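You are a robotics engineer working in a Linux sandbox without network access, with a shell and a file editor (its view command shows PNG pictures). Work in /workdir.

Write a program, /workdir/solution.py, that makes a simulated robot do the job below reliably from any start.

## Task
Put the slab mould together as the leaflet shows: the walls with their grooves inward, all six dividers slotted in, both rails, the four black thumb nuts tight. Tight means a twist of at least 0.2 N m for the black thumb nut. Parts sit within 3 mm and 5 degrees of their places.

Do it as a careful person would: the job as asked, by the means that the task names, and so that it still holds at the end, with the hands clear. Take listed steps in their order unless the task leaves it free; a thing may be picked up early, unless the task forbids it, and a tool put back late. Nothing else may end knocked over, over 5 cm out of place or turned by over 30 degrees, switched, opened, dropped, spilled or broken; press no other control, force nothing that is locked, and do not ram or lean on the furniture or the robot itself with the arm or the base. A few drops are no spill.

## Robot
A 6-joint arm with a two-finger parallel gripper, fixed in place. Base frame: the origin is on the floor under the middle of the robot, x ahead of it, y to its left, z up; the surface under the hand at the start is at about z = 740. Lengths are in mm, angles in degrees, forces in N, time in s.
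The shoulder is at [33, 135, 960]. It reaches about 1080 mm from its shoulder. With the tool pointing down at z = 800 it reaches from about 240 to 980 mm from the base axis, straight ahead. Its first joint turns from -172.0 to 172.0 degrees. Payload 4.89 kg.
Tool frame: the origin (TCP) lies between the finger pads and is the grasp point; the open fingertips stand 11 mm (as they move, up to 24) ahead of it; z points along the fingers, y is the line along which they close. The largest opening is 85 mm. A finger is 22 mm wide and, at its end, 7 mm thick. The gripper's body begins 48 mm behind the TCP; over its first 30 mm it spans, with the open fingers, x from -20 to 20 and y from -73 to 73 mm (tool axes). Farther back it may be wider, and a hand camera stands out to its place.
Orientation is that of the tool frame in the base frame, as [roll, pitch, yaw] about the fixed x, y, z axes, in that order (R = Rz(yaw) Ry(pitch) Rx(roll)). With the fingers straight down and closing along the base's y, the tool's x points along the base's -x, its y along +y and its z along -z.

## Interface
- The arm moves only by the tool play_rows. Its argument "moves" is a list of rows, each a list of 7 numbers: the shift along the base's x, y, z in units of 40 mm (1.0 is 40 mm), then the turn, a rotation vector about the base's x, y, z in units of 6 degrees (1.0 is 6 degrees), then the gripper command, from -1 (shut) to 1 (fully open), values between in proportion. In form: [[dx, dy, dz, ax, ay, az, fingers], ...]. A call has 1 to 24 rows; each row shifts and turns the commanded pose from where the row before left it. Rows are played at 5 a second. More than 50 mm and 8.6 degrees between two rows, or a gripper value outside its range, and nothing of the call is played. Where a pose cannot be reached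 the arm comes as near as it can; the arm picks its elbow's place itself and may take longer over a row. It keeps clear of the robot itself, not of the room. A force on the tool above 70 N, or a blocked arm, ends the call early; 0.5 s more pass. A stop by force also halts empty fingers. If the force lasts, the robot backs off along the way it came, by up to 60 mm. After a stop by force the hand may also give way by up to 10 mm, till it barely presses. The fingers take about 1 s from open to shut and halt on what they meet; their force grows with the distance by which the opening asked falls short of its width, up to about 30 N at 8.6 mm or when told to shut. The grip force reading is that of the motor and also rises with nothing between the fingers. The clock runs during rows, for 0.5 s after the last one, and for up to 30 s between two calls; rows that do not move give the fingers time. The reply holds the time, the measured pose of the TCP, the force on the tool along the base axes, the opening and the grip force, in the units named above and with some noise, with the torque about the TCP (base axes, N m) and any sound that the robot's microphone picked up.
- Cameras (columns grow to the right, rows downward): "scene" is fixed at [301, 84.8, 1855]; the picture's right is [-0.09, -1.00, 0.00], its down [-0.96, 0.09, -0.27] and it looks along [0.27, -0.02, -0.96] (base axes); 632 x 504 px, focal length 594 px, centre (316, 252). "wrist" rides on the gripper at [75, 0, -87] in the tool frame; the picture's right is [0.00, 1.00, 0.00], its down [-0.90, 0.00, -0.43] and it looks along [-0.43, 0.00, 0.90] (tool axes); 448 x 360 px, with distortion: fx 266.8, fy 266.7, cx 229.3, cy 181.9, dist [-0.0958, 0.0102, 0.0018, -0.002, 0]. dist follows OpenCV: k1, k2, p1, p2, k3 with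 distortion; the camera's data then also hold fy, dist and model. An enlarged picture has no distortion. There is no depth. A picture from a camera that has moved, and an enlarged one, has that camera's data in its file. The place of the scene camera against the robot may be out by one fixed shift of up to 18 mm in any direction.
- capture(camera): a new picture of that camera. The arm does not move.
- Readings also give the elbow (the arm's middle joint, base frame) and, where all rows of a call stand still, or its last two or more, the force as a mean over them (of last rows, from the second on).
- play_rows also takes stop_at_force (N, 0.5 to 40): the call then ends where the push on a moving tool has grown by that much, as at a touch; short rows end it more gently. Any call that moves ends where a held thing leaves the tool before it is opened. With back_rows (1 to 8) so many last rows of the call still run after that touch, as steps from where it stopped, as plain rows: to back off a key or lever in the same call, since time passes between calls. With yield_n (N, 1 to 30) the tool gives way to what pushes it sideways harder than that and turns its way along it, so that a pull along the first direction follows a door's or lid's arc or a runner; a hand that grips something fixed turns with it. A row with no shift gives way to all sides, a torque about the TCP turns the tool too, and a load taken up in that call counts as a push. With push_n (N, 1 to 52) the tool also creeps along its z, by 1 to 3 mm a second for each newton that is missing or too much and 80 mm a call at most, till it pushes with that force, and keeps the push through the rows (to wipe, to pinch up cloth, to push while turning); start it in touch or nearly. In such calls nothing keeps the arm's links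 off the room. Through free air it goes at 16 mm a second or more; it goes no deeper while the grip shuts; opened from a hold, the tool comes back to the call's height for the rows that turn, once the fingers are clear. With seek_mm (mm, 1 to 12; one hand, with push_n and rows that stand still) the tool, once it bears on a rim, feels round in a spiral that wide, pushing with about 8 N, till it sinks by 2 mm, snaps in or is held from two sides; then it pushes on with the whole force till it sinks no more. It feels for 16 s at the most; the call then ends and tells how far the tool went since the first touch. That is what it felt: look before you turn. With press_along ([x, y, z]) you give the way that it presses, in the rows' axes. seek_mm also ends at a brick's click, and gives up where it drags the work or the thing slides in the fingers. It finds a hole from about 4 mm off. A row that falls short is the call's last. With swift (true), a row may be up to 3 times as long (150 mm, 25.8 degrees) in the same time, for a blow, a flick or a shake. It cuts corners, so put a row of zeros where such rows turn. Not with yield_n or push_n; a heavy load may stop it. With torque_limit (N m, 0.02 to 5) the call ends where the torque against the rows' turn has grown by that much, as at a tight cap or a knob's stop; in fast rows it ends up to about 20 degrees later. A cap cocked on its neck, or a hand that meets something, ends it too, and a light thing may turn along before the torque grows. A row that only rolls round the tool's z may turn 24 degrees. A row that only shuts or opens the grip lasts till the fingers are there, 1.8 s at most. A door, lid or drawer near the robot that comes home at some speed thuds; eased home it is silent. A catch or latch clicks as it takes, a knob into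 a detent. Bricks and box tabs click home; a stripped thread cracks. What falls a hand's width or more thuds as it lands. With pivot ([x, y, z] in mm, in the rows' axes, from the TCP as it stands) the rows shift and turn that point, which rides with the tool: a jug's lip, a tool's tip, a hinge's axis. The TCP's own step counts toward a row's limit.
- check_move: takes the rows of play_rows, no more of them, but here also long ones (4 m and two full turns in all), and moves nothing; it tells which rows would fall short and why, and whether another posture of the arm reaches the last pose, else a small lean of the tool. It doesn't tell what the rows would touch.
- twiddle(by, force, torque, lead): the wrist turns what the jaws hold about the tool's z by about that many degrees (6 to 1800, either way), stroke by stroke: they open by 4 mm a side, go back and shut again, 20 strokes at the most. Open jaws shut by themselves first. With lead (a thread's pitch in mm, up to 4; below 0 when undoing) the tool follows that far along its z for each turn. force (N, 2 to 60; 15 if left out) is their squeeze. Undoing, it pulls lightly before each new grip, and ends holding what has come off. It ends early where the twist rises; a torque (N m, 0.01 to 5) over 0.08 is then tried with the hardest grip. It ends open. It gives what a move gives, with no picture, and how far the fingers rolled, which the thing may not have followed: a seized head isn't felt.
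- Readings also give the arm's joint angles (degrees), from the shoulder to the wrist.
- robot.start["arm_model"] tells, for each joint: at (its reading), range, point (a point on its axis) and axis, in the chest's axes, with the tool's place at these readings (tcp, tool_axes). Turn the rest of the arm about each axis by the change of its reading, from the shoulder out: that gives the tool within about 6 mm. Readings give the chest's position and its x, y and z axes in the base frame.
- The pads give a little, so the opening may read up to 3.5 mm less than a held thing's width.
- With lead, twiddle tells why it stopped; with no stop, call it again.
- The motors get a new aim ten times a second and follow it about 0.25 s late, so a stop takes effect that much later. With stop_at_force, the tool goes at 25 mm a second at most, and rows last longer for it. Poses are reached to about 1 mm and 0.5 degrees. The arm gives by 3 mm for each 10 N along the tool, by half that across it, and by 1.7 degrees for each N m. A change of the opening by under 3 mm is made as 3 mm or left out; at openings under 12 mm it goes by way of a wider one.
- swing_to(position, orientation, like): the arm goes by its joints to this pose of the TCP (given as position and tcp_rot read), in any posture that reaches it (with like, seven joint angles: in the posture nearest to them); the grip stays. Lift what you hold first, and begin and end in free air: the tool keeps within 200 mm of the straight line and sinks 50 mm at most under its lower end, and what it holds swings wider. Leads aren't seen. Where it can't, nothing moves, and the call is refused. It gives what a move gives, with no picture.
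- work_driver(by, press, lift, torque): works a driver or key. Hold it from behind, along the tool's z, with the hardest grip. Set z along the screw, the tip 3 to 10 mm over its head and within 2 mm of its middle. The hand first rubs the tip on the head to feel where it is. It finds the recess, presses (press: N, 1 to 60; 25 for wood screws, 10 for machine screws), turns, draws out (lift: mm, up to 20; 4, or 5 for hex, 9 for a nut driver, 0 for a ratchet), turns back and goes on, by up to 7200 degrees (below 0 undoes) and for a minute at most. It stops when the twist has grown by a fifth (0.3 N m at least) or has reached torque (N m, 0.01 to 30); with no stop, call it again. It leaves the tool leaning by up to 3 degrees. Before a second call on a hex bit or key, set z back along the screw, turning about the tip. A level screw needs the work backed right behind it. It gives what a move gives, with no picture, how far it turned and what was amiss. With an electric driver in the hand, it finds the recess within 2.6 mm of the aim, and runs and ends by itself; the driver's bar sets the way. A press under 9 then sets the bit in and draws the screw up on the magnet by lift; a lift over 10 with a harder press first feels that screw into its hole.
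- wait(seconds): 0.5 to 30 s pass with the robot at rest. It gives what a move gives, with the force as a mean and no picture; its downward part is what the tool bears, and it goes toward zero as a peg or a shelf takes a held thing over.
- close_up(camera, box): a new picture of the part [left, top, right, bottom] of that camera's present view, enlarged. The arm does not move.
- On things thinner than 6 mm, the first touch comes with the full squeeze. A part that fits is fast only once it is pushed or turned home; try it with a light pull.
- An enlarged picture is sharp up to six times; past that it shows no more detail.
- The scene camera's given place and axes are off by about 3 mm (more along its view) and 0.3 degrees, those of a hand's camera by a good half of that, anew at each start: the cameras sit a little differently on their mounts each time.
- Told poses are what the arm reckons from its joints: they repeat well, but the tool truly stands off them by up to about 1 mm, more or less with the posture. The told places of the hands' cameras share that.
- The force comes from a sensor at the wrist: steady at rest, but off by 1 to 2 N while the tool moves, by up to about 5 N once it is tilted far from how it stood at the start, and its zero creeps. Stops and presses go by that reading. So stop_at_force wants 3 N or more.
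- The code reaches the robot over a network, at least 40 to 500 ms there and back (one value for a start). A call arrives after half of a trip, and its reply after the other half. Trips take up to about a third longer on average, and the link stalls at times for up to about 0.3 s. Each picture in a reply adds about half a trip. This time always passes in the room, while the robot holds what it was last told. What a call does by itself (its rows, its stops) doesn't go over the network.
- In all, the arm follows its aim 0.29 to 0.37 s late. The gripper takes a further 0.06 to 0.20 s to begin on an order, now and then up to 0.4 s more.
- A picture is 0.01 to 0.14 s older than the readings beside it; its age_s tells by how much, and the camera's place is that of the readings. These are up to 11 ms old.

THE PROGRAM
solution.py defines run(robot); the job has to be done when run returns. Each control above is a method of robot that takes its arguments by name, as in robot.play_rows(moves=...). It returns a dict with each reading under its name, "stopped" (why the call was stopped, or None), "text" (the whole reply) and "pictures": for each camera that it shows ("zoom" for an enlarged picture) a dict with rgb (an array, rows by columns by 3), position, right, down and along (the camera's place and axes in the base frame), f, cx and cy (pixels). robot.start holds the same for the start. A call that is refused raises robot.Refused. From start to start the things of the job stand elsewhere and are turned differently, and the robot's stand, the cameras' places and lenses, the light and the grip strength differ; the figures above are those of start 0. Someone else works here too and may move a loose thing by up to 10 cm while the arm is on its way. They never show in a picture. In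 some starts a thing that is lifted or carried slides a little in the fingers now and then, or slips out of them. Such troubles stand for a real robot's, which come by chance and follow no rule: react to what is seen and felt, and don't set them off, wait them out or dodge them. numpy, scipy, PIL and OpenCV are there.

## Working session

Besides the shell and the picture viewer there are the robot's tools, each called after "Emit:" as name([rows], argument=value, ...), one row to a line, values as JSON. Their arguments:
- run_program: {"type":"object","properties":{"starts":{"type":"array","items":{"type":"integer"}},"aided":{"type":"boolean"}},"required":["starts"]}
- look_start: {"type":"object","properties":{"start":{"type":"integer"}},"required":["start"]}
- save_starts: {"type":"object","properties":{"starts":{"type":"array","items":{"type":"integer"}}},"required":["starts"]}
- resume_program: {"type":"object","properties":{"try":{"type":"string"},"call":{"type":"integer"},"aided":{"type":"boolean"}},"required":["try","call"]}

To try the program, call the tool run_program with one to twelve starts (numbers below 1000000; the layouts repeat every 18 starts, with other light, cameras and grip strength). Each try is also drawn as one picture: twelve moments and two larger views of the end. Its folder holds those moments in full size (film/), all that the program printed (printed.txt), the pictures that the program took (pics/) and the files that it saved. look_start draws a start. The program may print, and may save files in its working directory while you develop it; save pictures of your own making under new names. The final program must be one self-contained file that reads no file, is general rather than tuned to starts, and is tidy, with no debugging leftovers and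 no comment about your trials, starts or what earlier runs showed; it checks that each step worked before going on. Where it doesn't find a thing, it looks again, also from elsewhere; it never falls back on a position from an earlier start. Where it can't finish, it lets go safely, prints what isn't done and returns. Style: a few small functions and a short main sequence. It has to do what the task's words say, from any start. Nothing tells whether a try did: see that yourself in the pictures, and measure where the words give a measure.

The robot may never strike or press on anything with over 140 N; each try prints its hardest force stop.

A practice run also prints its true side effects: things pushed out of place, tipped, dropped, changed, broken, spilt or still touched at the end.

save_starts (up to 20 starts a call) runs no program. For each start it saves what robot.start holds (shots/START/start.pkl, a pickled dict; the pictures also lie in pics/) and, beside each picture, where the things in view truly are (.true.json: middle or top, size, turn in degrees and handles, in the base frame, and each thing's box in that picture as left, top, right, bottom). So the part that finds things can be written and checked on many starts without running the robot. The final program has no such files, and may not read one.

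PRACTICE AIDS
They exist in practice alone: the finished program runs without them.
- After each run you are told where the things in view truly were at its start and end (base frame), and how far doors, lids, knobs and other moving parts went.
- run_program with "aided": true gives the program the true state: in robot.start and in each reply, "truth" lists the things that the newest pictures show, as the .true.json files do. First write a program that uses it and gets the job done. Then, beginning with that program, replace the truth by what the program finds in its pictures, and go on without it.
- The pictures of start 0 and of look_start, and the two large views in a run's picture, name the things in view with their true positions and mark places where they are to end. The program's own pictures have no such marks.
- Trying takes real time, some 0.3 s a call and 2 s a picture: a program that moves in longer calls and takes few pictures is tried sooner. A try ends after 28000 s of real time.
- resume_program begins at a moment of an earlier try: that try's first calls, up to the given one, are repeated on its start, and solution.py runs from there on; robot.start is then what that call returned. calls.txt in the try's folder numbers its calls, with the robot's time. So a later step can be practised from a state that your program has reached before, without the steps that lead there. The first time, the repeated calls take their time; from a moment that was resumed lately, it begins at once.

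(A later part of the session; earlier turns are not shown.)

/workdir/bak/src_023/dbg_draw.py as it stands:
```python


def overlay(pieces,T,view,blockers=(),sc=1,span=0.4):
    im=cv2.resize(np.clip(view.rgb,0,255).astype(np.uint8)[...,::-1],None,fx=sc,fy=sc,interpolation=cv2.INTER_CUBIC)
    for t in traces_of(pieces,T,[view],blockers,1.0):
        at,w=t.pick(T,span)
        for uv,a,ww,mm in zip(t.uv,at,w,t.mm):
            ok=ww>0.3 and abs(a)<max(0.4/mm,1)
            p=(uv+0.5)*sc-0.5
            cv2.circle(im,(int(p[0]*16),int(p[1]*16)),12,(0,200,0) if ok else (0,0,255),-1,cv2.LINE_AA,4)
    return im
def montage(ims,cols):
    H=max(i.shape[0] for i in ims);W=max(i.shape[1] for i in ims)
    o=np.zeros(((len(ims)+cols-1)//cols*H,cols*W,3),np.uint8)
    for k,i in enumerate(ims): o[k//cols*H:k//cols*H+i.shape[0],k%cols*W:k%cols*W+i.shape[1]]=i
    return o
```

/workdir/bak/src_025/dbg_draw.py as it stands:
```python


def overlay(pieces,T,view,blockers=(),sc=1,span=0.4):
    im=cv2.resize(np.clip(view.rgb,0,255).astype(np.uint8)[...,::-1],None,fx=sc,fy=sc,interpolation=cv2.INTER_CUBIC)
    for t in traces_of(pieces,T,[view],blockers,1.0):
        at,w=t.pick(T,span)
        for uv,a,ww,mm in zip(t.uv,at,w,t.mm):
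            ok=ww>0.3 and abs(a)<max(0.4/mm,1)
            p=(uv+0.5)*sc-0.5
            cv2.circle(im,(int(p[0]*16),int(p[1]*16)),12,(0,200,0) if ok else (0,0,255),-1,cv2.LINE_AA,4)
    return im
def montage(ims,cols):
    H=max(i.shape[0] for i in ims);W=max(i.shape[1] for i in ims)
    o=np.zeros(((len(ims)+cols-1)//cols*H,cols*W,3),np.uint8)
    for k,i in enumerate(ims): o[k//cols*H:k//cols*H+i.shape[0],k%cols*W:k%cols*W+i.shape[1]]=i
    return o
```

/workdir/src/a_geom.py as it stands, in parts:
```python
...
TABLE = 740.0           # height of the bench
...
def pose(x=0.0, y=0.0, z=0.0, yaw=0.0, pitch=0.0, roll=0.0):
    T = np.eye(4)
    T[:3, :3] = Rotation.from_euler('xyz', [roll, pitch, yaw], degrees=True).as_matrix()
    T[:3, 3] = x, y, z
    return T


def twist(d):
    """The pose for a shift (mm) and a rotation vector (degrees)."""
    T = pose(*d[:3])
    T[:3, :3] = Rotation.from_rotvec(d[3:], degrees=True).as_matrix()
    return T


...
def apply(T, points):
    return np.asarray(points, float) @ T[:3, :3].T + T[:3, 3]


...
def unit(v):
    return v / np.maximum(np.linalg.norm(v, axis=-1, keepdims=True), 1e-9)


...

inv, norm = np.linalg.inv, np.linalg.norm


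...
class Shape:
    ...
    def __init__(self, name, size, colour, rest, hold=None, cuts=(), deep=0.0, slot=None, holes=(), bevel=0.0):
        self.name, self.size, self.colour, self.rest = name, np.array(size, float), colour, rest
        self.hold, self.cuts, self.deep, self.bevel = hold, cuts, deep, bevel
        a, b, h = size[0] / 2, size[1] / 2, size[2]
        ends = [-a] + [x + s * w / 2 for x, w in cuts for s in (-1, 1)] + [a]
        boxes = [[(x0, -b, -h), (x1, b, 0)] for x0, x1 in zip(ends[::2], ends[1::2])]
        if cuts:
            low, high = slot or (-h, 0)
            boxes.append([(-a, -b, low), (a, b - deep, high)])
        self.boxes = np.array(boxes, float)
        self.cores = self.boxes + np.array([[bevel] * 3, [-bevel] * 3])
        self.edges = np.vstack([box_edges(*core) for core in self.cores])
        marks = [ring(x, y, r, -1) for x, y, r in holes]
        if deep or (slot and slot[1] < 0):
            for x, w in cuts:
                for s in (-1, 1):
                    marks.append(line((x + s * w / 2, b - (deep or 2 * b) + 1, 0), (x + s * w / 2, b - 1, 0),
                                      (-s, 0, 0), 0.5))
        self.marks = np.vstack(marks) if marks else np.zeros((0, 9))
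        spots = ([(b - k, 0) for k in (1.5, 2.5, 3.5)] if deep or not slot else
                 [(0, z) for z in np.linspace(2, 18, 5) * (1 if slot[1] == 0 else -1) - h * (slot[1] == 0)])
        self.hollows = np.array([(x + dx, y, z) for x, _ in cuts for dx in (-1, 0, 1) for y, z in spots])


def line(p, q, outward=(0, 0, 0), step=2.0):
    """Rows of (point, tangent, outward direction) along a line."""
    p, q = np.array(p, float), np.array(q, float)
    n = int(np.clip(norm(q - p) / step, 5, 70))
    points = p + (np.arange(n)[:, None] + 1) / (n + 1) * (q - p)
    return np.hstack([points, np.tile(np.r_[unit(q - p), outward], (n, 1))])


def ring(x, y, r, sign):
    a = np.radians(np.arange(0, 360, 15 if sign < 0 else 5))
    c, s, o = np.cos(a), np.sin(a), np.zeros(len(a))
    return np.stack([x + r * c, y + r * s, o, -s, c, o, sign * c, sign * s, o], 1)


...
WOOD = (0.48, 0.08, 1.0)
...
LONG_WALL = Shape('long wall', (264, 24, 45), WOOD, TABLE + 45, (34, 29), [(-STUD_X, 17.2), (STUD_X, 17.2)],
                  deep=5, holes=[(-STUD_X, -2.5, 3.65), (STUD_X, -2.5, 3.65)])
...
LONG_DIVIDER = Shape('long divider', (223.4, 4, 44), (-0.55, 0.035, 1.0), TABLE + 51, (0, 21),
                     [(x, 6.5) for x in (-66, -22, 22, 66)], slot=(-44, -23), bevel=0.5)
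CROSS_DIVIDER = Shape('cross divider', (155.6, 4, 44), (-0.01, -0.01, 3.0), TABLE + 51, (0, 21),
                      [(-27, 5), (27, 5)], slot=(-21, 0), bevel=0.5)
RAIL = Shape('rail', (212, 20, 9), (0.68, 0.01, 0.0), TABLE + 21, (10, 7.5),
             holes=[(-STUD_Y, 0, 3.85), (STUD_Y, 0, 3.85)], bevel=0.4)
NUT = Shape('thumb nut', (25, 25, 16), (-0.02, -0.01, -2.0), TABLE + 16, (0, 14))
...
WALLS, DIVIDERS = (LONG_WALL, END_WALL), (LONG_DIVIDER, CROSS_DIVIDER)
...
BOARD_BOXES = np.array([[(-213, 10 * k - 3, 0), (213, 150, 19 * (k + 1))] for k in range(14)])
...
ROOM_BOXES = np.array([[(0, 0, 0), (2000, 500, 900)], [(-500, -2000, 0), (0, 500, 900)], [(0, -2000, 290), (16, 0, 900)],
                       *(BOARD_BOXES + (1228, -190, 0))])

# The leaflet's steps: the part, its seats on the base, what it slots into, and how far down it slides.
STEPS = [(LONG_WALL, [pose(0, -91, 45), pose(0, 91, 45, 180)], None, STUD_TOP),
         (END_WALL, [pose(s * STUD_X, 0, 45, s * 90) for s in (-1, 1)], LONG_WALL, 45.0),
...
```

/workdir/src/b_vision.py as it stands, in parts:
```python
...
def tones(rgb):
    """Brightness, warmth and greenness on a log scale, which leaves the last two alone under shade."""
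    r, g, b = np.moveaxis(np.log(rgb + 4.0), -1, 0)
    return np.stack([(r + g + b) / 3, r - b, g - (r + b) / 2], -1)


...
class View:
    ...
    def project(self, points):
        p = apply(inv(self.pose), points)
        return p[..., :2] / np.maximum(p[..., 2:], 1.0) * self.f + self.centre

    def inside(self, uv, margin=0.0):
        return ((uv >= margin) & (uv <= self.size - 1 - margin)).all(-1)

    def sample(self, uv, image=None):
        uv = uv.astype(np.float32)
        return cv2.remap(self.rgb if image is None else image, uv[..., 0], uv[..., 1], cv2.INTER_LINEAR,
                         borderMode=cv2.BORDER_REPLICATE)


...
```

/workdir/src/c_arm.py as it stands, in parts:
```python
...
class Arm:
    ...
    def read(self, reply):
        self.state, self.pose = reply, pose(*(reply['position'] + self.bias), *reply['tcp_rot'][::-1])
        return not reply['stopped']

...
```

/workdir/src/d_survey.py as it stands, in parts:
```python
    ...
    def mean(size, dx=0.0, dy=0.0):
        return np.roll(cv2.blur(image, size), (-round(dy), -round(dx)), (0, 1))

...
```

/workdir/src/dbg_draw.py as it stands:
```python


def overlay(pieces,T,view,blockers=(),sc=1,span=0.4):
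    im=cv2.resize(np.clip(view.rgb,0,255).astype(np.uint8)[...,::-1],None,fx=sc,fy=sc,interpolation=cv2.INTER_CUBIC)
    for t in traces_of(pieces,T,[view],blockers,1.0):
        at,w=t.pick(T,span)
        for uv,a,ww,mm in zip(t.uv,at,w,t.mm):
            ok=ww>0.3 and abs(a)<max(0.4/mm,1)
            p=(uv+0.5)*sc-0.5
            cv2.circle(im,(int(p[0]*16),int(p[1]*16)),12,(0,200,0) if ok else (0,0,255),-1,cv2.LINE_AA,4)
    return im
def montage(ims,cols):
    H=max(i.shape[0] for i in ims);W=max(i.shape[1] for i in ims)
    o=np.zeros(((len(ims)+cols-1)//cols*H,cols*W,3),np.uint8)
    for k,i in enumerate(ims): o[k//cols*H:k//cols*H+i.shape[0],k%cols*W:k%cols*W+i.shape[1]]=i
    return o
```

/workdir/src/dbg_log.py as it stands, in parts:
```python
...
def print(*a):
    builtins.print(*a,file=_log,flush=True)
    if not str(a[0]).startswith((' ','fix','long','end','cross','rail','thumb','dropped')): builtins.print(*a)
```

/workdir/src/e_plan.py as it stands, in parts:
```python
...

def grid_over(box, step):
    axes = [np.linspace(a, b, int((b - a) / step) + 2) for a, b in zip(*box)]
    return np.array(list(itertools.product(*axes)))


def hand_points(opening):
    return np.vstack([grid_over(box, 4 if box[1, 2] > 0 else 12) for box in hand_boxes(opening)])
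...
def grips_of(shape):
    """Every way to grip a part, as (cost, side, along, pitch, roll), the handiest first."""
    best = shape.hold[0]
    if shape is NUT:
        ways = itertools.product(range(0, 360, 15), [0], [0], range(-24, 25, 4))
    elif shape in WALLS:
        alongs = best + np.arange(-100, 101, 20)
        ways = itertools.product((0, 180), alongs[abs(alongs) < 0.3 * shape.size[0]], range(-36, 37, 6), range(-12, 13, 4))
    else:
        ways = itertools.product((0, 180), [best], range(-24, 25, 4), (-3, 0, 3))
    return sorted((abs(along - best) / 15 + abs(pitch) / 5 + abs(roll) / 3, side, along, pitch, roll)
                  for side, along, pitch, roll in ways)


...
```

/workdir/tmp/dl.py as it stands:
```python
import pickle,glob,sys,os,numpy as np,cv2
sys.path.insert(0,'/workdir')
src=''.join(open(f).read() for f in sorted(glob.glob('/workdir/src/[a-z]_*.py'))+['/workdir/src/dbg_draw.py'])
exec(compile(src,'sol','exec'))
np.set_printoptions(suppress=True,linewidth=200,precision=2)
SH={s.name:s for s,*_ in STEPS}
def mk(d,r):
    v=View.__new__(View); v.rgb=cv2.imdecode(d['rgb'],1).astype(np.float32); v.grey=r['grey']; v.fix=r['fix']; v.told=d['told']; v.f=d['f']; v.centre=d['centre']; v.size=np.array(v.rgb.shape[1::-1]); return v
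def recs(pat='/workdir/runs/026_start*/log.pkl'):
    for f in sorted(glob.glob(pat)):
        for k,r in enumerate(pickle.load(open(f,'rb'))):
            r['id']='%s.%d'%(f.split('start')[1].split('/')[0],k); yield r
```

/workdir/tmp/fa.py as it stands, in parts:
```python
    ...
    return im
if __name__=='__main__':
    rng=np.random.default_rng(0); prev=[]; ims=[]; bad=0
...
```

View /workdir/tmp/o.png

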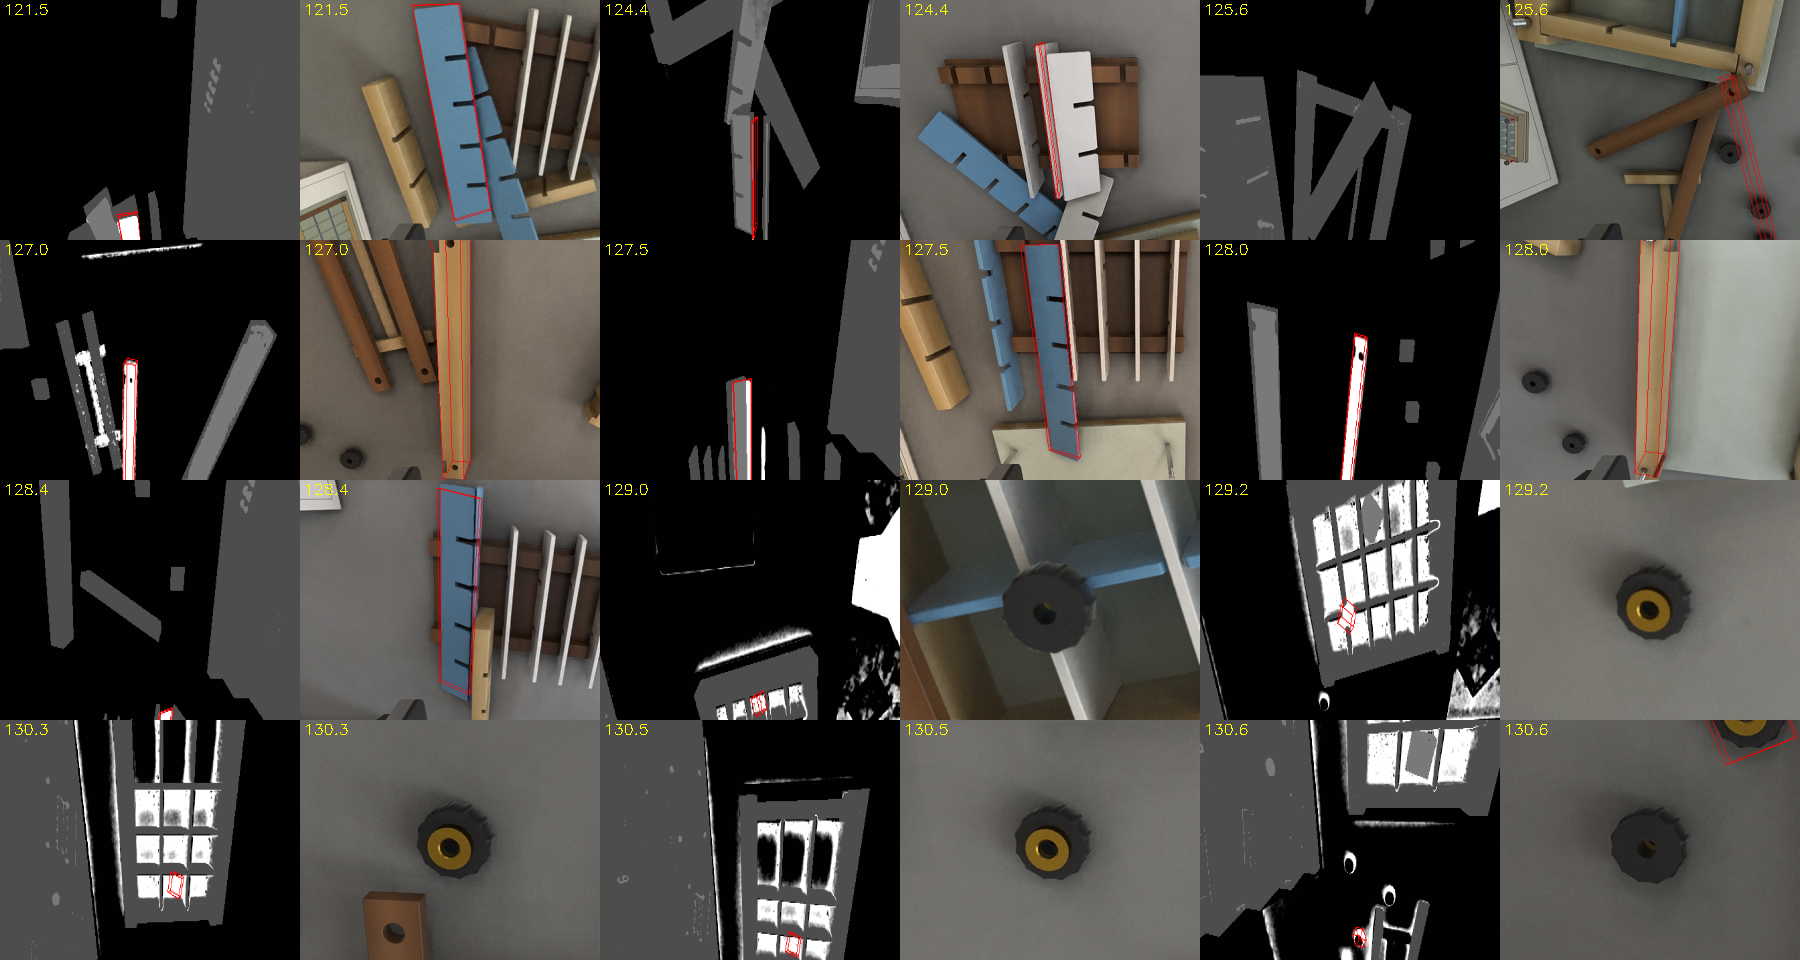

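```bash
cd /workdir && cat > tmp/v3.py <<'EOF'
exec(open('/workdir/tmp/dl.py').read())
for r in recs():
    if r['name'] in('rail','thumb nut') and r['truth']:
        views=[mk(d,r) for d in r['views']+r['close']]; c=np.array(r['truth']['centre'],float)
        pts=c+([[9,0,3],[-9,0,3],[0,9,3],[0,-9,3]] if r['name']!='rail' else [[0,0,4]])
        print(r['id'],r['name'],r['grey'],*[np.median(tones(v.sample(v.project(pts)[None])[0])-v.grey,0) for v in views if v.inside(v.project(c),8)])
        if r['truth']['tilt']==180 and r['name']!='rail': print('   brass',*[np.median(tones(v.sample(v.project(c+[[5,0,8],[-5,0,8],[0,5,8],[0,-5,8]])[None])[0])-v.grey,0) for v in views if v.inside(v.project(c),8)])
        if r['id']=='129.0':
            v=views[1]; P=apply(r['base'],[(x,y,0) for x in (-88,-44,0,44,88) for y in (-55,0,55)]); print((tones(v.sample(v.project(P)[None])[0])-v.grey).tolist().__len__(), *(tones(v.sample(v.project(P)[None])[0])-v.grey))
EOF
python3 tmp/v3.py
```

```text
125.5 rail [4.6  0.03 0.03] [-0.43  0.68  0.  ] [-0.41  0.69  0.  ] [-0.39  0.75  0.02] [-0.38  0.72  0.02] [-0.45  0.65  0.  ] [-0.34  0.65  0.02]
125.6 rail [4.6  0.03 0.03] [-0.49  0.75  0.01] [-0.62  0.79  0.02] [-0.55  0.77  0.01]
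129.0 thumb nut [4.83 0.07 0.02] [-0.87 -0.06 -0.02] [-1.1  -0.03 -0.02] [-0.98 -0.04 -0.01] [-0.66 -0.08 -0.02] [-0.73 -0.01 -0.02]
15 [-1.01 -0.31  0.01] [-0.66  0.01 -0.01] [-0.11  0.02 -0.  ] [-0.97 -0.33  0.05] [-0.52 -0.01  0.02] [0.07 0.02 0.  ] [-0.85 -0.47  0.08] [ 0.38 -0.01 -0.  ] [-0.15  0.03  0.01] [ 0.24 -0.12  0.  ] [-0.14 -0.51  0.05] [-0.75  0.1   0.05] [-0.79  0.18 -0.  ] [-0.23 -0.44 -0.  ] [-0.85  0.11  0.03]
129.1 thumb nut [4.83 0.07 0.02] [-1.18  0.56  0.1 ] [-1.4   0.7   0.13] [-1.35  0.53  0.11] [-1.22  0.57  0.1 ] [-1.29  0.53  0.08] [-1.12  0.56  0.13] [-1.13  0.06  0.01] [-1.22  0.07 -0.01] [-1.09  0.45  0.1 ]
   brass [-0.54  1.    0.29] [-0.68  0.97  0.25] [-0.74  0.99  0.26] [-0.7   1.13  0.3 ] [-0.82  1.11  0.29] [-0.61  1.04  0.3 ] [-0.63  1.38  0.42] [-0.71  1.43  0.43] [-0.85  1.51  0.47]
129.2 thumb nut [4.83 0.07 0.02] [-1.12  0.41  0.07] [-1.21  0.47  0.11] [-1.16  0.57  0.08] [-1.01  0.62  0.12] [-0.99  0.54  0.09] [-0.98 -0.02 -0.  ] [-0.72  0.1   0.  ] [-0.91  0.04 -0.03]
   brass [-0.42  0.88  0.22] [-0.61  0.96  0.24] [-0.72  0.97  0.24] [-0.53  1.04  0.29] [-0.61  1.14  0.31] [-0.58  1.4   0.44] [-0.15  1.22  0.39] [-0.27  1.32  0.4 ]
130.1 rail [4.85 0.05 0.01] [-0.48  0.64  0.01] [-0.4   0.64  0.01] [-0.45  0.74  0.02] [-0.43  0.72  0.03] [-0.47  0.64  0.  ] [-0.44  0.66 -0.01]
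130.2 rail [4.85 0.05 0.01] [-0.52  0.69 -0.  ] [-0.61  0.68  0.01] [-0.56  0.67 -0.01] [-0.51  0.71  0.02] [-0.62  0.72  0.02] [-0.45  0.6   0.  ]
130.3 thumb nut [4.85 0.05 0.01] [-1.32  0.51  0.11] [-1.29  0.42  0.06] [-1.34  0.43  0.07] [-1.25  0.02 -0.01] [-1.08  0.01 -0.01] [-0.91  0.02 -0.01]
   brass [-0.61  1.16  0.34] [-0.47  0.99  0.27] [-0.56  1.14  0.31] [-0.68  1.37  0.43] [-0.64  1.39  0.41] [-0.26  1.3   0.4 ]
130.5 thumb nut [4.85 0.05 0.01] [-1.06  0.01 -0.01] [-0.87  0.46  0.11] [-1.12  0.2   0.02]
   brass [-0.55  1.34  0.4 ] [-0.61  1.38  0.42] [-0.68  1.5   0.44]
130.6 thumb nut [4.85 0.05 0.01] [-1.21 -0.02 -0.02] [-1.1  -0.01 -0.04] [-1.01 -0.03 -0.03] [-1.15 -0.05 -0.02] [-1.34  0.   -0.01] [-1.16 -0.01 -0.03]
```

```bash
cd /workdir && cp -r src bak/src_026 && python3 - <<'EOF'
import re
p='src/a_geom.py'; s=open(p).read()
s=s.replace('''    """The pose for a shift (mm) and a rotation vector (degrees)."""
    T = pose(*d[:3])
    T[:3, :3] = Rotation.from_rotvec(d[3:], degrees=True).as_matrix()
    return T
''','''    """The pose for a shift (mm) and a rotation vector (degrees), or a pose for each row of them."""
    T = np.tile(np.eye(4), d.shape[:-1] + (1, 1))
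    T[..., :3, :3], T[..., :3, 3] = Rotation.from_rotvec(d[..., 3:], degrees=True).as_matrix(), d[..., :3]
    return T
''')
s=s.replace('''inv, norm = np.linalg.inv, np.linalg.norm
''','''def tilt_of(T):
    return np.degrees(np.arccos(np.clip(T[2, 2], -1, 1)))


def grid_over(box, step=np.inf):
    axes = [np.linspace(a, b, int((b - a) / step) + 2) for a, b in zip(*box)]
    return np.array(list(itertools.product(*axes)))


inv, norm = np.linalg.inv, np.linalg.norm
''')
s=s.replace('''        self.boxes = np.array(boxes, float)
''','''        self.boxes, self.hull = np.array(boxes, float), np.array([[(-a, -b, -h), (a, b, 0)]])
''')
open(p,'w').write(s)
p='src/e_plan.py'; s=open(p).read()
s=s.replace('''def grid_over(box, step):
    axes = [np.linspace(a, b, int((b - a) / step) + 2) for a, b in zip(*box)]
    return np.array(list(itertools.product(*axes)))


''','')
open(p,'w').write(s)
EOF
cat > src/d_tumbled.py <<'EOF'


# ---------------------------------------------------------------- finding a part that lies any way up

# The range of tones in which each colour shows, and that of a nut's brass collar.
TONES = {WOOD: ((-1.3, 0.22, 0.03), (1, 0.9, 0.2)), LONG_DIVIDER.colour: ((-2, -1, -0.15), (1, -0.22, 0.15)),
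         RAIL.colour: ((-1.3, 0.45, -0.08), (0.1, 1.2, 0.055)), NUT.colour: ((-4, -0.25, -0.15), (-0.6, 0.25, 0.04)),
         CROSS_DIVIDER.colour: ((0.2, -0.14, -0.06), (2, 0.14, 0.016))}
BRASS = (-1.3, 0.75, 0.15), (1, 3, 1)


def skin_of(shape):
    """Rows of (point, normal times weight) over a part's faces, along their rims, and over its collar if it has one."""
    faces, rims = [], []
    if shape is NUT:
        out, up = ring(0, 0, 1, -1)[::2, :3], np.tile([0, 0, 1.0], (12, 1))
        faces = [(r * out + z * up, 2 * r * s * up) for r, z, s in ((6, 0, 1), (10, 0, 1), (10.5, -11, -1))]
        faces += [(12 * out + z * up, 35 * out) for z in (-3, -8)]
        rims = [(12.5 * out + z * up, 3 * n) for z, s in ((0, 1), (-11, -1)) for n in (out, s * up)]
        return [np.vstack([np.hstack(rows) for rows in kind]) for kind in (faces, rims, [(5.5 * out - 16 * up, -30 * up)])]
    counts = np.ceil(shape.size / (12, 9, 9)).astype(int)
    for normal in np.vstack([np.eye(3), -np.eye(3)]):
        cells = np.where(normal, 1, counts)
        points = (np.array(list(np.ndindex(*cells))) + 0.5) / cells * 2 - 1 + normal
        faces += [(*p, *normal * shape.size.prod() / abs(shape.size @ normal) / len(points)) for p in points]
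        for axis in np.flatnonzero(normal == 0) if normal[0] == 0 else ():
            side = points[abs(points[:, axis]) > abs(points[:, axis]).max() - 1e-6]
            weight = normal * shape.size.prod() / abs(shape.size @ normal) / shape.size[axis] / len(side)
            rims += [(*np.where(np.arange(3) == axis, s, p), *weight) for p in side[::2] for s in (-2 * (p[axis] < 0) + 1, )]
    return [np.array(rows) * np.r_[shape.size / 2, 1, 1, 1] - (0, 0, shape.size[2] / 2, 0, 0, 0) for rows in (faces, rims)]
EOF
python3 - <<'EOF'
p='/workdir/src/d_tumbled.py'; s=open(p).read()
a=s.index('    counts = np.ceil(shape.size')
s=s[:a]+'''    counts, axes = np.ceil(shape.size / (12, 9, 9)).astype(int), np.vstack([np.eye(3), -np.eye(3)])

    def spread(side, normal):
        cells = np.where(side, 1, counts)
        points = ((np.array(list(np.ndindex(*cells))) + 0.5) / cells - 0.5 + side / 2 - (0, 0, 0.5)) * shape.size
        return np.hstack([points, np.tile(normal * (shape.size / cells)[side == 0].prod(), (len(points), 1))])

    return [np.vstack([spread(normal, normal) for normal in axes]),
            np.vstack([spread(normal + side, normal) for normal in axes for side in axes if not normal[0] and not normal @ side])]


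def covered(view, things, grow):
    """Which pixels show any of the things, which are (boxes, pose)."""
    mask = np.zeros(view.rgb.shape[:2], np.uint8)
    for boxes, T in things:
        for box in boxes:
            corners = view.project(apply(T, grid_over(box + [[-grow], [grow]])))
            cv2.fillConvexPoly(mask, cv2.convexHull(corners.clip(-9999, 9999).astype(np.int32)), 1)
    return mask > 0


def evidence(shape, view, alike, others):
    """Maps, from -1 to 1, of where a view shows the part's colour, an edge and brass. Known things count for little."""
    t = (tones(cv2.GaussianBlur(view.rgb, (0, 0), 0.7)) - view.grey).astype(np.float32)
    own, brass = (np.clip((np.minimum(t - low, high - t) / (0.12, 0.1, 0.015)).min(-1), -1, 1).astype(np.float32)
                  for low, high in (TONES[shape.colour], BRASS))
    edge = np.minimum(cv2.morphologyEx(t, cv2.MORPH_GRADIENT, np.ones((3, 3)))[..., :2].max(-1) / 0.35, 1)
    if shape is NUT:
        own -= 2 * np.maximum(own, 0) * cv2.blur(np.maximum(own, 0), (int(view.f / 4),) * 2)
    known, same = covered(view, alike + others, 1.5), covered(view, alike, 2.5)
    own[known] = np.maximum(own[known], -0.4)
    own[same] = np.minimum(own[same], -0.05)
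    return own, np.where(known, 0.4 * edge, edge) - 0.2, brass


def merits(shape, poses, shots):
    """For each pose, how much of the part (mm2) would lie on evidence for it, summed over the shots (view, evidence)."""
    total, skin = 0.0, skin_of(shape)
    for view, maps in shots:
        M = (inv(view.pose) @ poses).astype(np.float32)
        eyes = -(M[:, None, :3, 3] @ M[:, :3, :3])[:, 0]
        for kind, (rows, image) in enumerate(zip(skin, maps)):
            p = M[:, :3, :3] @ rows[:, :3].T.astype(np.float32) + M[:, :3, 3:]
            seen = cv2.remap(image, *(p[:, k] / p[:, 2] * float(view.f) + float(view.centre[k]) for k in (0, 1)), cv2.INTER_LINEAR)
            facing = np.maximum(eyes @ rows[:, 3:].T - (rows[:, :3] * rows[:, 3:]).sum(1), 0) / norm(eyes, axis=1)[:, None]
            if kind == 1:
                facing = np.minimum(10 * facing, 3 * norm(rows[:, 3:], axis=1))
            elif shape is CROSS_DIVIDER:  # its steep faces are no lighter than the bench
                seen = np.maximum(seen, seen * np.clip(poses[:, 2, :3] @ unit(rows[:, 3:]).T, 0.15, 1) ** 2)
            total = total + (seen * facing).sum(1)
    lowest = (poses[:, 2, :3] @ skin[-1][:, :3].T).min(1) + poses[:, 2, 3]
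    return total - np.maximum(TABLE - 1 - lowest, 0) * shape.size[0] * len(shots)


def anneal(shape, poses, shots, spread):
    """Breeds ever closer variants of the best of these poses. Gives the best one and its merit."""
    rng, middle = np.random.default_rng(0), pose(z=-shape.size[2] / 2)
    scales = np.r_[1.5, 1, 1, np.degrees(2 / np.array([shape.size[1:].max(), shape.size[0], shape.size[0]]))]
    for size in np.geomspace(spread, spread / 20, 22):
        merit = merits(shape, poses, shots)
        best = poses[np.argsort(-merit)[:40]]
        steps = 2 * size * scales * rng.normal(size=(500, 6)) * rng.random((500, 6)) ** 2
        poses = np.concatenate([best, rng.choice(best, 500) @ middle @ twist(steps) @ inv(middle)])
    return best[0], merit.max()


def guess(shape, shots, near, radius):
    """The likeliest pose of the part within about that radius."""
    rng, (x, y, _) = np.random.default_rng(0), near
    spots = rng.uniform((x - radius, y - radius, TABLE + 2), (x + radius, y + radius, TABLE + 90), (int(radius * 1.5), 1000, 3))
    votes = sum(cv2.remap(cv2.dilate(maps[0], None), view.project(spots).astype(np.float32), None, cv2.INTER_LINEAR)
                for view, maps in shots)
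    seeds, found = spots.reshape(-1, 3)[np.argsort(-votes.ravel())], []
    for count in (60, 600, 3000):
        turns = Rotation.from_euler('xyz', rng.uniform(-1, 1, (3000, 3)) * (180, 25, 180), degrees=True).as_rotvec(degrees=True)
        poses = twist(np.hstack([rng.choice(seeds[:count], 3000), turns])) @ pose(z=shape.size[2] / 2)
        found.append(anneal(shape, poses, shots, 5 if shape is NUT else 14))
    return max(found, key=lambda one: one[1])[0]


def slotted(shape, T, views):
    """How plainly a divider's slots show where they would be with it at T."""
    steps = []
    for view in views:
        uv = view.project(apply(T, shape.hollows + np.array([[(0, 0, 0)], [(-7, 0, 0)], [(7, 0, 0)]])))
        slot, left, right = tones(view.sample(uv))[:, view.inside(uv, 2).all(0)]
        steps.append(np.minimum(norm(slot - left, axis=1), norm(slot - right, axis=1)))
    return np.concatenate(steps).mean()


def right_way_up(shape, T, views):
    """A box fits its outline turned over, too. A divider's slots tell which is its top."""
    ways = (T,) if shape is NUT else (T, T @ pose(z=-shape.size[2], roll=180))
    return max(ways, key=lambda way: slotted(shape, way, views) if shape in DIVIDERS else way[2, 2])
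'''
s=s.replace("    faces, rims = [], []\n    if shape is NUT:","    if shape is NUT:")
open(p,'w').write(s)
EOF
cat > tmp/fb.py <<'EOF'
exec(open('/workdir/tmp/dl.py').read())
import time
def known(r,shape,prev):
    things=[(SH[n],T) for n,T in r['loose']]+[(SH[n],r['base']@T) for n,T in r['placed']]+prev
    alike=[(s.hull,T) for s,T in things if s.colour==shape.colour]+[(BOARD_BOXES[::3],r['board'])]
    if shape is RAIL: alike+=[(b,T) for b,T in r['stands'] if b[0,1,2]==20]
    return alike,[(s.hull,T) for s,T in things if s.colour!=shape.colour]
def draw(shape,P,v,layer=None):
    im=np.clip(v.rgb[...,::-1],0,255).astype(np.uint8).copy() if layer is None else cv2.cvtColor((layer*127+128).astype(np.uint8),cv2.COLOR_GRAY2BGR)
    C=grid_over(shape.hull[0]); uv=v.project(apply(P,C))
    for i,j in itertools.combinations(range(8),2):
        if (C[i]!=C[j]).sum()==1: cv2.line(im,tuple(int(x) for x in uv[i]),tuple(int(x) for x in uv[j]),(0,0,255) if C[i,2]+C[j,2] else (0,255,0),1)
    return im
if __name__=='__main__':
    rng=np.random.default_rng(0); prev=[]; ims=[]; bad=0; R={}; F={}; SL=[]
    for r in recs():
        t=r['truth']; shape=SH[r['name']]
        if r['id'].endswith('.0'): prev=[]
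        if not t: continue
        views=[mk(d,r) for d in r['views']]; close=[mk(d,r) for d in r['close']]; alike,others=known(r,shape,prev); t0=time.time()
        near=np.array(t['centre'])+rng.uniform(-70,70,3); mid=lambda T:apply(T,(0,0,-shape.size[2]/2))
        shots=[(v,evidence(shape,v,alike,others)) for v in views]; zs=[(v,evidence(shape,v,alike,others)) for v in close]
        P=guess(shape,shots,near,130); e1=mid(P)-t['centre']
        P2,_=anneal(shape,P[None],shots+zs,6); m2=merits(shape,P2[None],zs)[0]/len(zs)/shape.size[:2].prod(); e2=mid(P2)-t['centre']
        P2=right_way_up(shape,P2,close); tilt=tilt_of(P2); dt=min(abs(tilt-t['tilt']),abs(180-tilt-t['tilt']) if shape not in DIVIDERS+(NUT,) else 999)
        sl=[round(float(slotted(shape,w,close)),2) for w in (P2,P2@pose(z=-44,roll=180))] if shape in DIVIDERS else ''
        prev.append((shape,P2)); fail=norm(e2)>3.5 or dt>6; bad+=fail; R.setdefault(shape.name,[]).append(round(float(m2),2))
        if sl: SL.append((round(sl[0]/max(sl[1],.01),1),r['id']))
        alike,others=known(r,shape,prev); shots=[(v,evidence(shape,v,alike,others)) for v in views]; Q=guess(shape,shots,near,200)
        F.setdefault(shape.name,[]).append(round(float(merits(shape,Q[None],shots)[0]/max(1,sum(v.inside(v.project(mid(Q))) for v in views))/shape.size[:2].prod()),2))
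        if fail or '-v' in sys.argv: print(r['id'],shape.name,t['tilt'],e1.round(),'|',e2.round(1),round(dt),round(m2,2),sl,'%.1fs'%(time.time()-t0),flush=True)
        if fail:
            k=int(np.argmin([norm(v.project(t['centre'])-v.centre) for v in views]))
            for im in (draw(shape,P2,close[0]),draw(shape,P2,close[-1])):
                im=cv2.resize(im,(300,240),interpolation=cv2.INTER_AREA); cv2.putText(im,r['id'],(3,14),0,0.5,(0,255,255),1); ims.append(im)
    print('bad',bad); cv2.imwrite('/workdir/tmp/o.png',montage(ims[:36],6))
    for k in R: print(k,'true',sorted(R[k])[:7],'false',sorted(F[k])[-6:])
    print(sorted(SL)[:10])
EOF
timeout 570 python3 tmp/fb.py
```

```text
120.4 long divider 112 [-3.  4.  2.] | [-2.7  3.4  0.5] 2 11.36 [0.09, 0.03] 6.8s
121.4 long divider 60 [-2.  5. -3.] | [-1.4  3.7 -2.5] 7 10.51 [0.43, 0.04] 7.6s
121.5 long divider 87 [  4.   4. -10.] | [ 1.1  4.7 -6.4] 28 10.31 [0.49, 0.02] 7.7s
124.3 cross divider 58 [-1.  3.  8.] | [ 0.   0.3 -2.2] 6 6.51 [2.02, 0.02] 6.2s
124.4 cross divider 8 [ 271. -164.   47.] | [ 275.1 -164.1   41.8] 90 0.0 [nan, nan] 6.0s
125.0 long divider 90 [ 2. -1. -3.] | [-0.2 -0.7 -0. ] 7 10.51 [0.85, 0.01] 6.2s
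125.5 rail 6 [-2. -2. -5.] | [-1.  -1.8  0.4] 6 1.21  5.6s
125.6 rail 19 [-34. 101.  55.] | [-43.7  99.7  73.6] 70 -0.18  6.0s
126.0 end wall 90 [0. 1. 2.] | [0.3 0.3 1.7] 7 3.19  5.2s
127.5 long divider 58 [ 4.  1. -6.] | [ 3.9 -0.2 -6.9] 1 3.03 [0.96, 0.03] 7.2s
128.2 end wall 90 [ 1. -0. -4.] | [ 1.1 -0.2 -4.8] 33 2.92  6.5s
128.4 long divider 57 [-4.  4. 20.] | [0.6 3.7 3. ] 6 7.37 [0.16, 0.02] 6.2s
129.0 thumb nut 0 [ 4. -2. -5.] | [-0.1 -0.1  0.5] 6 0.39  3.2s
129.2 thumb nut 180 [ 1. -1. -3.] | [ 0.7 -0.1 -1.2] 6 1.04  3.9s
130.2 rail 0 [ 2. -1. -4.] | [ 1.4  0.4 -1. ] 9 1.1  5.0s
130.3 thumb nut 180 [ -39. -158.   32.] | [ -39.  -158.4   31.4] 152 0.0  3.0s
130.5 thumb nut 180 [-131. -153.   41.] | [-130.7 -153.    41.3] 117 0.0  2.9s
130.6 thumb nut 0 [ -24. -167.    0.] | [ -23.9 -166.4    0. ] 175 0.0  3.2s
131.1 long wall 25 [ 6. -1. -6.] | [ 1.6  1.7 -3.3] 3 1.38  8.5s
131.5 long divider 99 [ 0.  6. -2.] | [-0.2  3.2 -2.4] 0 12.13 [1.38, 0.02] 5.6s
bad 20
long wall true [1.23, 1.24, 1.27, 1.34, 1.38, 1.38, 1.56] false [0.01, 0.03, 0.03, 0.1, 0.15, 0.28]
end wall true [1.57, 1.61, 1.74, 1.76, 1.77, 1.82, 1.92] false [0.09, 0.1, 0.11, 0.12, 0.29, 0.4]
long divider true [1.3, 2.47, 3.03, 3.76, 3.9, 4.0, 4.06] false [0.3, 0.34, 0.55, 1.13, 1.23, 4.48]
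cross divider true [0.0, 1.67, 2.26, 2.33, 2.74, 2.77, 2.83] false [1.29, 1.96, 2.09, 2.46, 12.5, 12.78]
rail true [-0.18, 1.1, 1.21, 1.26] false [0.02, 0.03, 0.03, 0.14]
thumb nut true [0.0, 0.0, 0.0, 0.39, 1.01, 1.04] false [0.06, 0.11, 0.17, 0.24, 0.38, 0.85]
[(2.3, '127.6'), (3.0, '120.4'), (3.3, '128.3'), (4.2, '131.4'), (5.0, '123.4'), (5.0, '128.5'), (5.1, '122.2'), (5.6, '122.3'), (5.6, '126.2'), (6.5, '123.2')]sol:739: RuntimeWarning: Mean of empty slice.
numpy/_core/_methods.py:144: RuntimeWarning: invalid value encountered in divide
  ret = ret.dtype.type(ret / rcount)
```

```bash
cd /workdir && python3 - <<'EOF'
p='/workdir/src/d_tumbled.py'; s=open(p).read()
s=s.replace('''    if shape is NUT:
        own -= 2 * np.maximum(own, 0) * cv2.blur(np.maximum(own, 0), (int(view.f / 4),) * 2)
''','')
s=s.replace('''        for box in boxes:
            corners = view.project(apply(T, grid_over(box + [[-grow], [grow]])))
            cv2.fillConvexPoly(mask, cv2.convexHull(corners.clip(-9999, 9999).astype(np.int32)), 1)
''','''        for corners in (apply(T, grid_over(box + [[-grow], [grow]])) for box in boxes):
            if apply(inv(view.pose), corners)[:, 2].min() > 20:
                cv2.fillConvexPoly(mask, cv2.convexHull(view.project(corners).astype(np.int32)), 1)
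''')
s=s.replace("def evidence(shape, view, alike, others):","def evidence(shape, view, room, alike, others):")
s=s.replace("covered(view, alike, 2.5)\n","covered(view, alike, 2.5) | ~covered(view, [(WORK_BOXES, room)], 0)\n")
s=s.replace("    own[known] = np.maximum(own[known], -0.4)\n    own[same] = np.minimum(own[same], -0.05)\n","    own[known] = np.maximum(own[known], -0.4)\n    own[same], brass[same] = np.minimum(own[same], -0.05), 0\n")
s=s.replace("    return np.concatenate(steps).mean()","    return np.concatenate(steps).sum()")
open(p,'w').write(s)
p='/workdir/src/a_geom.py'; s=open(p).read()
s=s.replace('''
# The leaflet's steps''','''WORK_BOXES = np.array([[(x, y - 100, 0), (x + 100, y, 0)] for x in range(10, 1100, 100) for y in range(-30, -900, -100)])

# The leaflet's steps''')
open(p,'w').write(s)
p='/workdir/tmp/fb.py'; s=open(p).read()
s=s.replace("evidence(shape,v,alike","evidence(shape,v,r['room'],alike").replace("shots+zs,6","zs,6")
s=s.replace("[(BOARD_BOXES[::3],r['board'])]","[(BOARD_BOXES,r['board']),(ROOM_BOXES[3:],r['room'])]\n    if shape is NUT: alike+=[(np.array([[(-116,-93,0),(116,93,45)]]),r['base'])]")
s=s.replace("fail=norm(e2)>3.5","fail=norm(e2-(shape is LONG_WALL)*(e2@P2[:3,0])*P2[:3,0])>3.5")
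s=s.replace("F.setdefault(shape.name,[]).append(round(float(merits(shape,Q[None],shots)[0]/max(1,sum(v.inside(v.project(mid(Q))) for v in views))/shape.size[:2].prod()),2))","F.setdefault(shape.name,[]).append((round(float(merits(shape,Q[None],shots)[0]/max(1,sum(v.inside(v.project(mid(Q))) for v in views))/shape.size[:2].prod()),2),r['id'],apply(inv(r['board']),mid(Q)).round().tolist()))")
s=s.replace("sorted(F[k])[-6:]","sorted(F[k])[-3:]")
s=s.replace("        if not t: continue\n","        if not t or not any(mk(d,r).inside(mk(d,r).project(t['centre'])) for d in r['views']): continue\n")
open(p,'w').write(s)
EOF
timeout 580 python3 tmp/fb.py
```

```text
121.5 long divider 87 [  3.   5. -10.] | [  2.7  -0.5 -11.3] 33 10.39 [72.65, 3.2] 8.5s
124.4 cross divider 8 [-20.   6.  -1.] | [-18.9   7.1   0.2] 54 10.06 [187.92, 1.25] 6.0s
128.2 end wall 90 [ 1. -0. -5.] | [-0.3 -1.3 -1.1] 31 2.98  5.1s
129.0 thumb nut 0 [-41.  94.  -9.] | [-18.3  70.8   2.7] 36 0.0  3.1s
130.2 rail 0 [ 2. -1. -3.] | [ 0.9 -0.1 -0. ] 7 1.11  4.2s
130.6 thumb nut 0 [-39. -45.  -2.] | [-38.2 -42.1  -2.5] 176 0.47  2.9s
131.4 long divider 0 [ 0.  3. -1.] | [-0.7  2.8  4.9] 0 2.99 [117.88, 24.7] 7.2s
131.5 long divider 99 [ 1.  6. -3.] | [-0.4  3.2 -1.7] 1 12.17 [259.9, 2.8] 7.2s
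bad 8
long wall true [1.24, 1.25, 1.28, 1.35, 1.38, 1.39, 1.57] false [(0.14, '121.1', [-398.0, -193.0, 74.0]), (0.23, '131.0', [-344.0, -130.0, 43.0]), (0.25, '131.1', [-297.0, -219.0, 54.0])]
end wall true [1.62, 1.65, 1.74, 1.77, 1.78, 1.82, 1.93] false [(0.23, '127.3', [491.0, -148.0, 46.0]), (0.4, '122.0', [-305.0, -199.0, 29.0]), (0.43, '126.1', [114.0, -164.0, 60.0])]
long divider true [1.36, 2.99, 4.06, 4.06, 4.08, 4.27, 4.88] false [(1.13, '122.2', [304.0, -225.0, 35.0]), (3.45, '126.3', [283.0, -285.0, 43.0]), (4.47, '127.5', [316.0, -169.0, 29.0])]
cross divider true [2.35, 2.39, 2.65, 2.77, 2.8, 2.85, 2.86] false [(1.35, '124.4', [317.0, -223.0, 28.0]), (1.96, '122.4', [340.0, -283.0, 26.0]), (2.37, '125.3', [445.0, -220.0, 66.0])]
rail true [1.11, 1.24, 1.28] false [(0.02, '130.2', [-520.0, -267.0, 53.0]), (0.03, '125.5', [-187.0, -176.0, 16.0]), (0.03, '130.1', [-493.0, -213.0, 54.0])]
thumb nut true [0.0, 0.47, 1.1, 1.12, 1.16] false [(0.12, '129.1', [-269.0, -157.0, 4.0]), (0.26, '130.3', [-279.0, -141.0, 7.0]), (0.93, '130.6', [-200.0, -85.0, 8.0])]
[(2.9, '127.6'), (3.2, '128.3'), (4.3, '123.2'), (4.8, '131.4'), (5.1, '126.3'), (5.2, '122.2'), (5.7, '122.3'), (6.9, '125.4'), (7.1, '123.3'), (7.2, '123.4')]
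```

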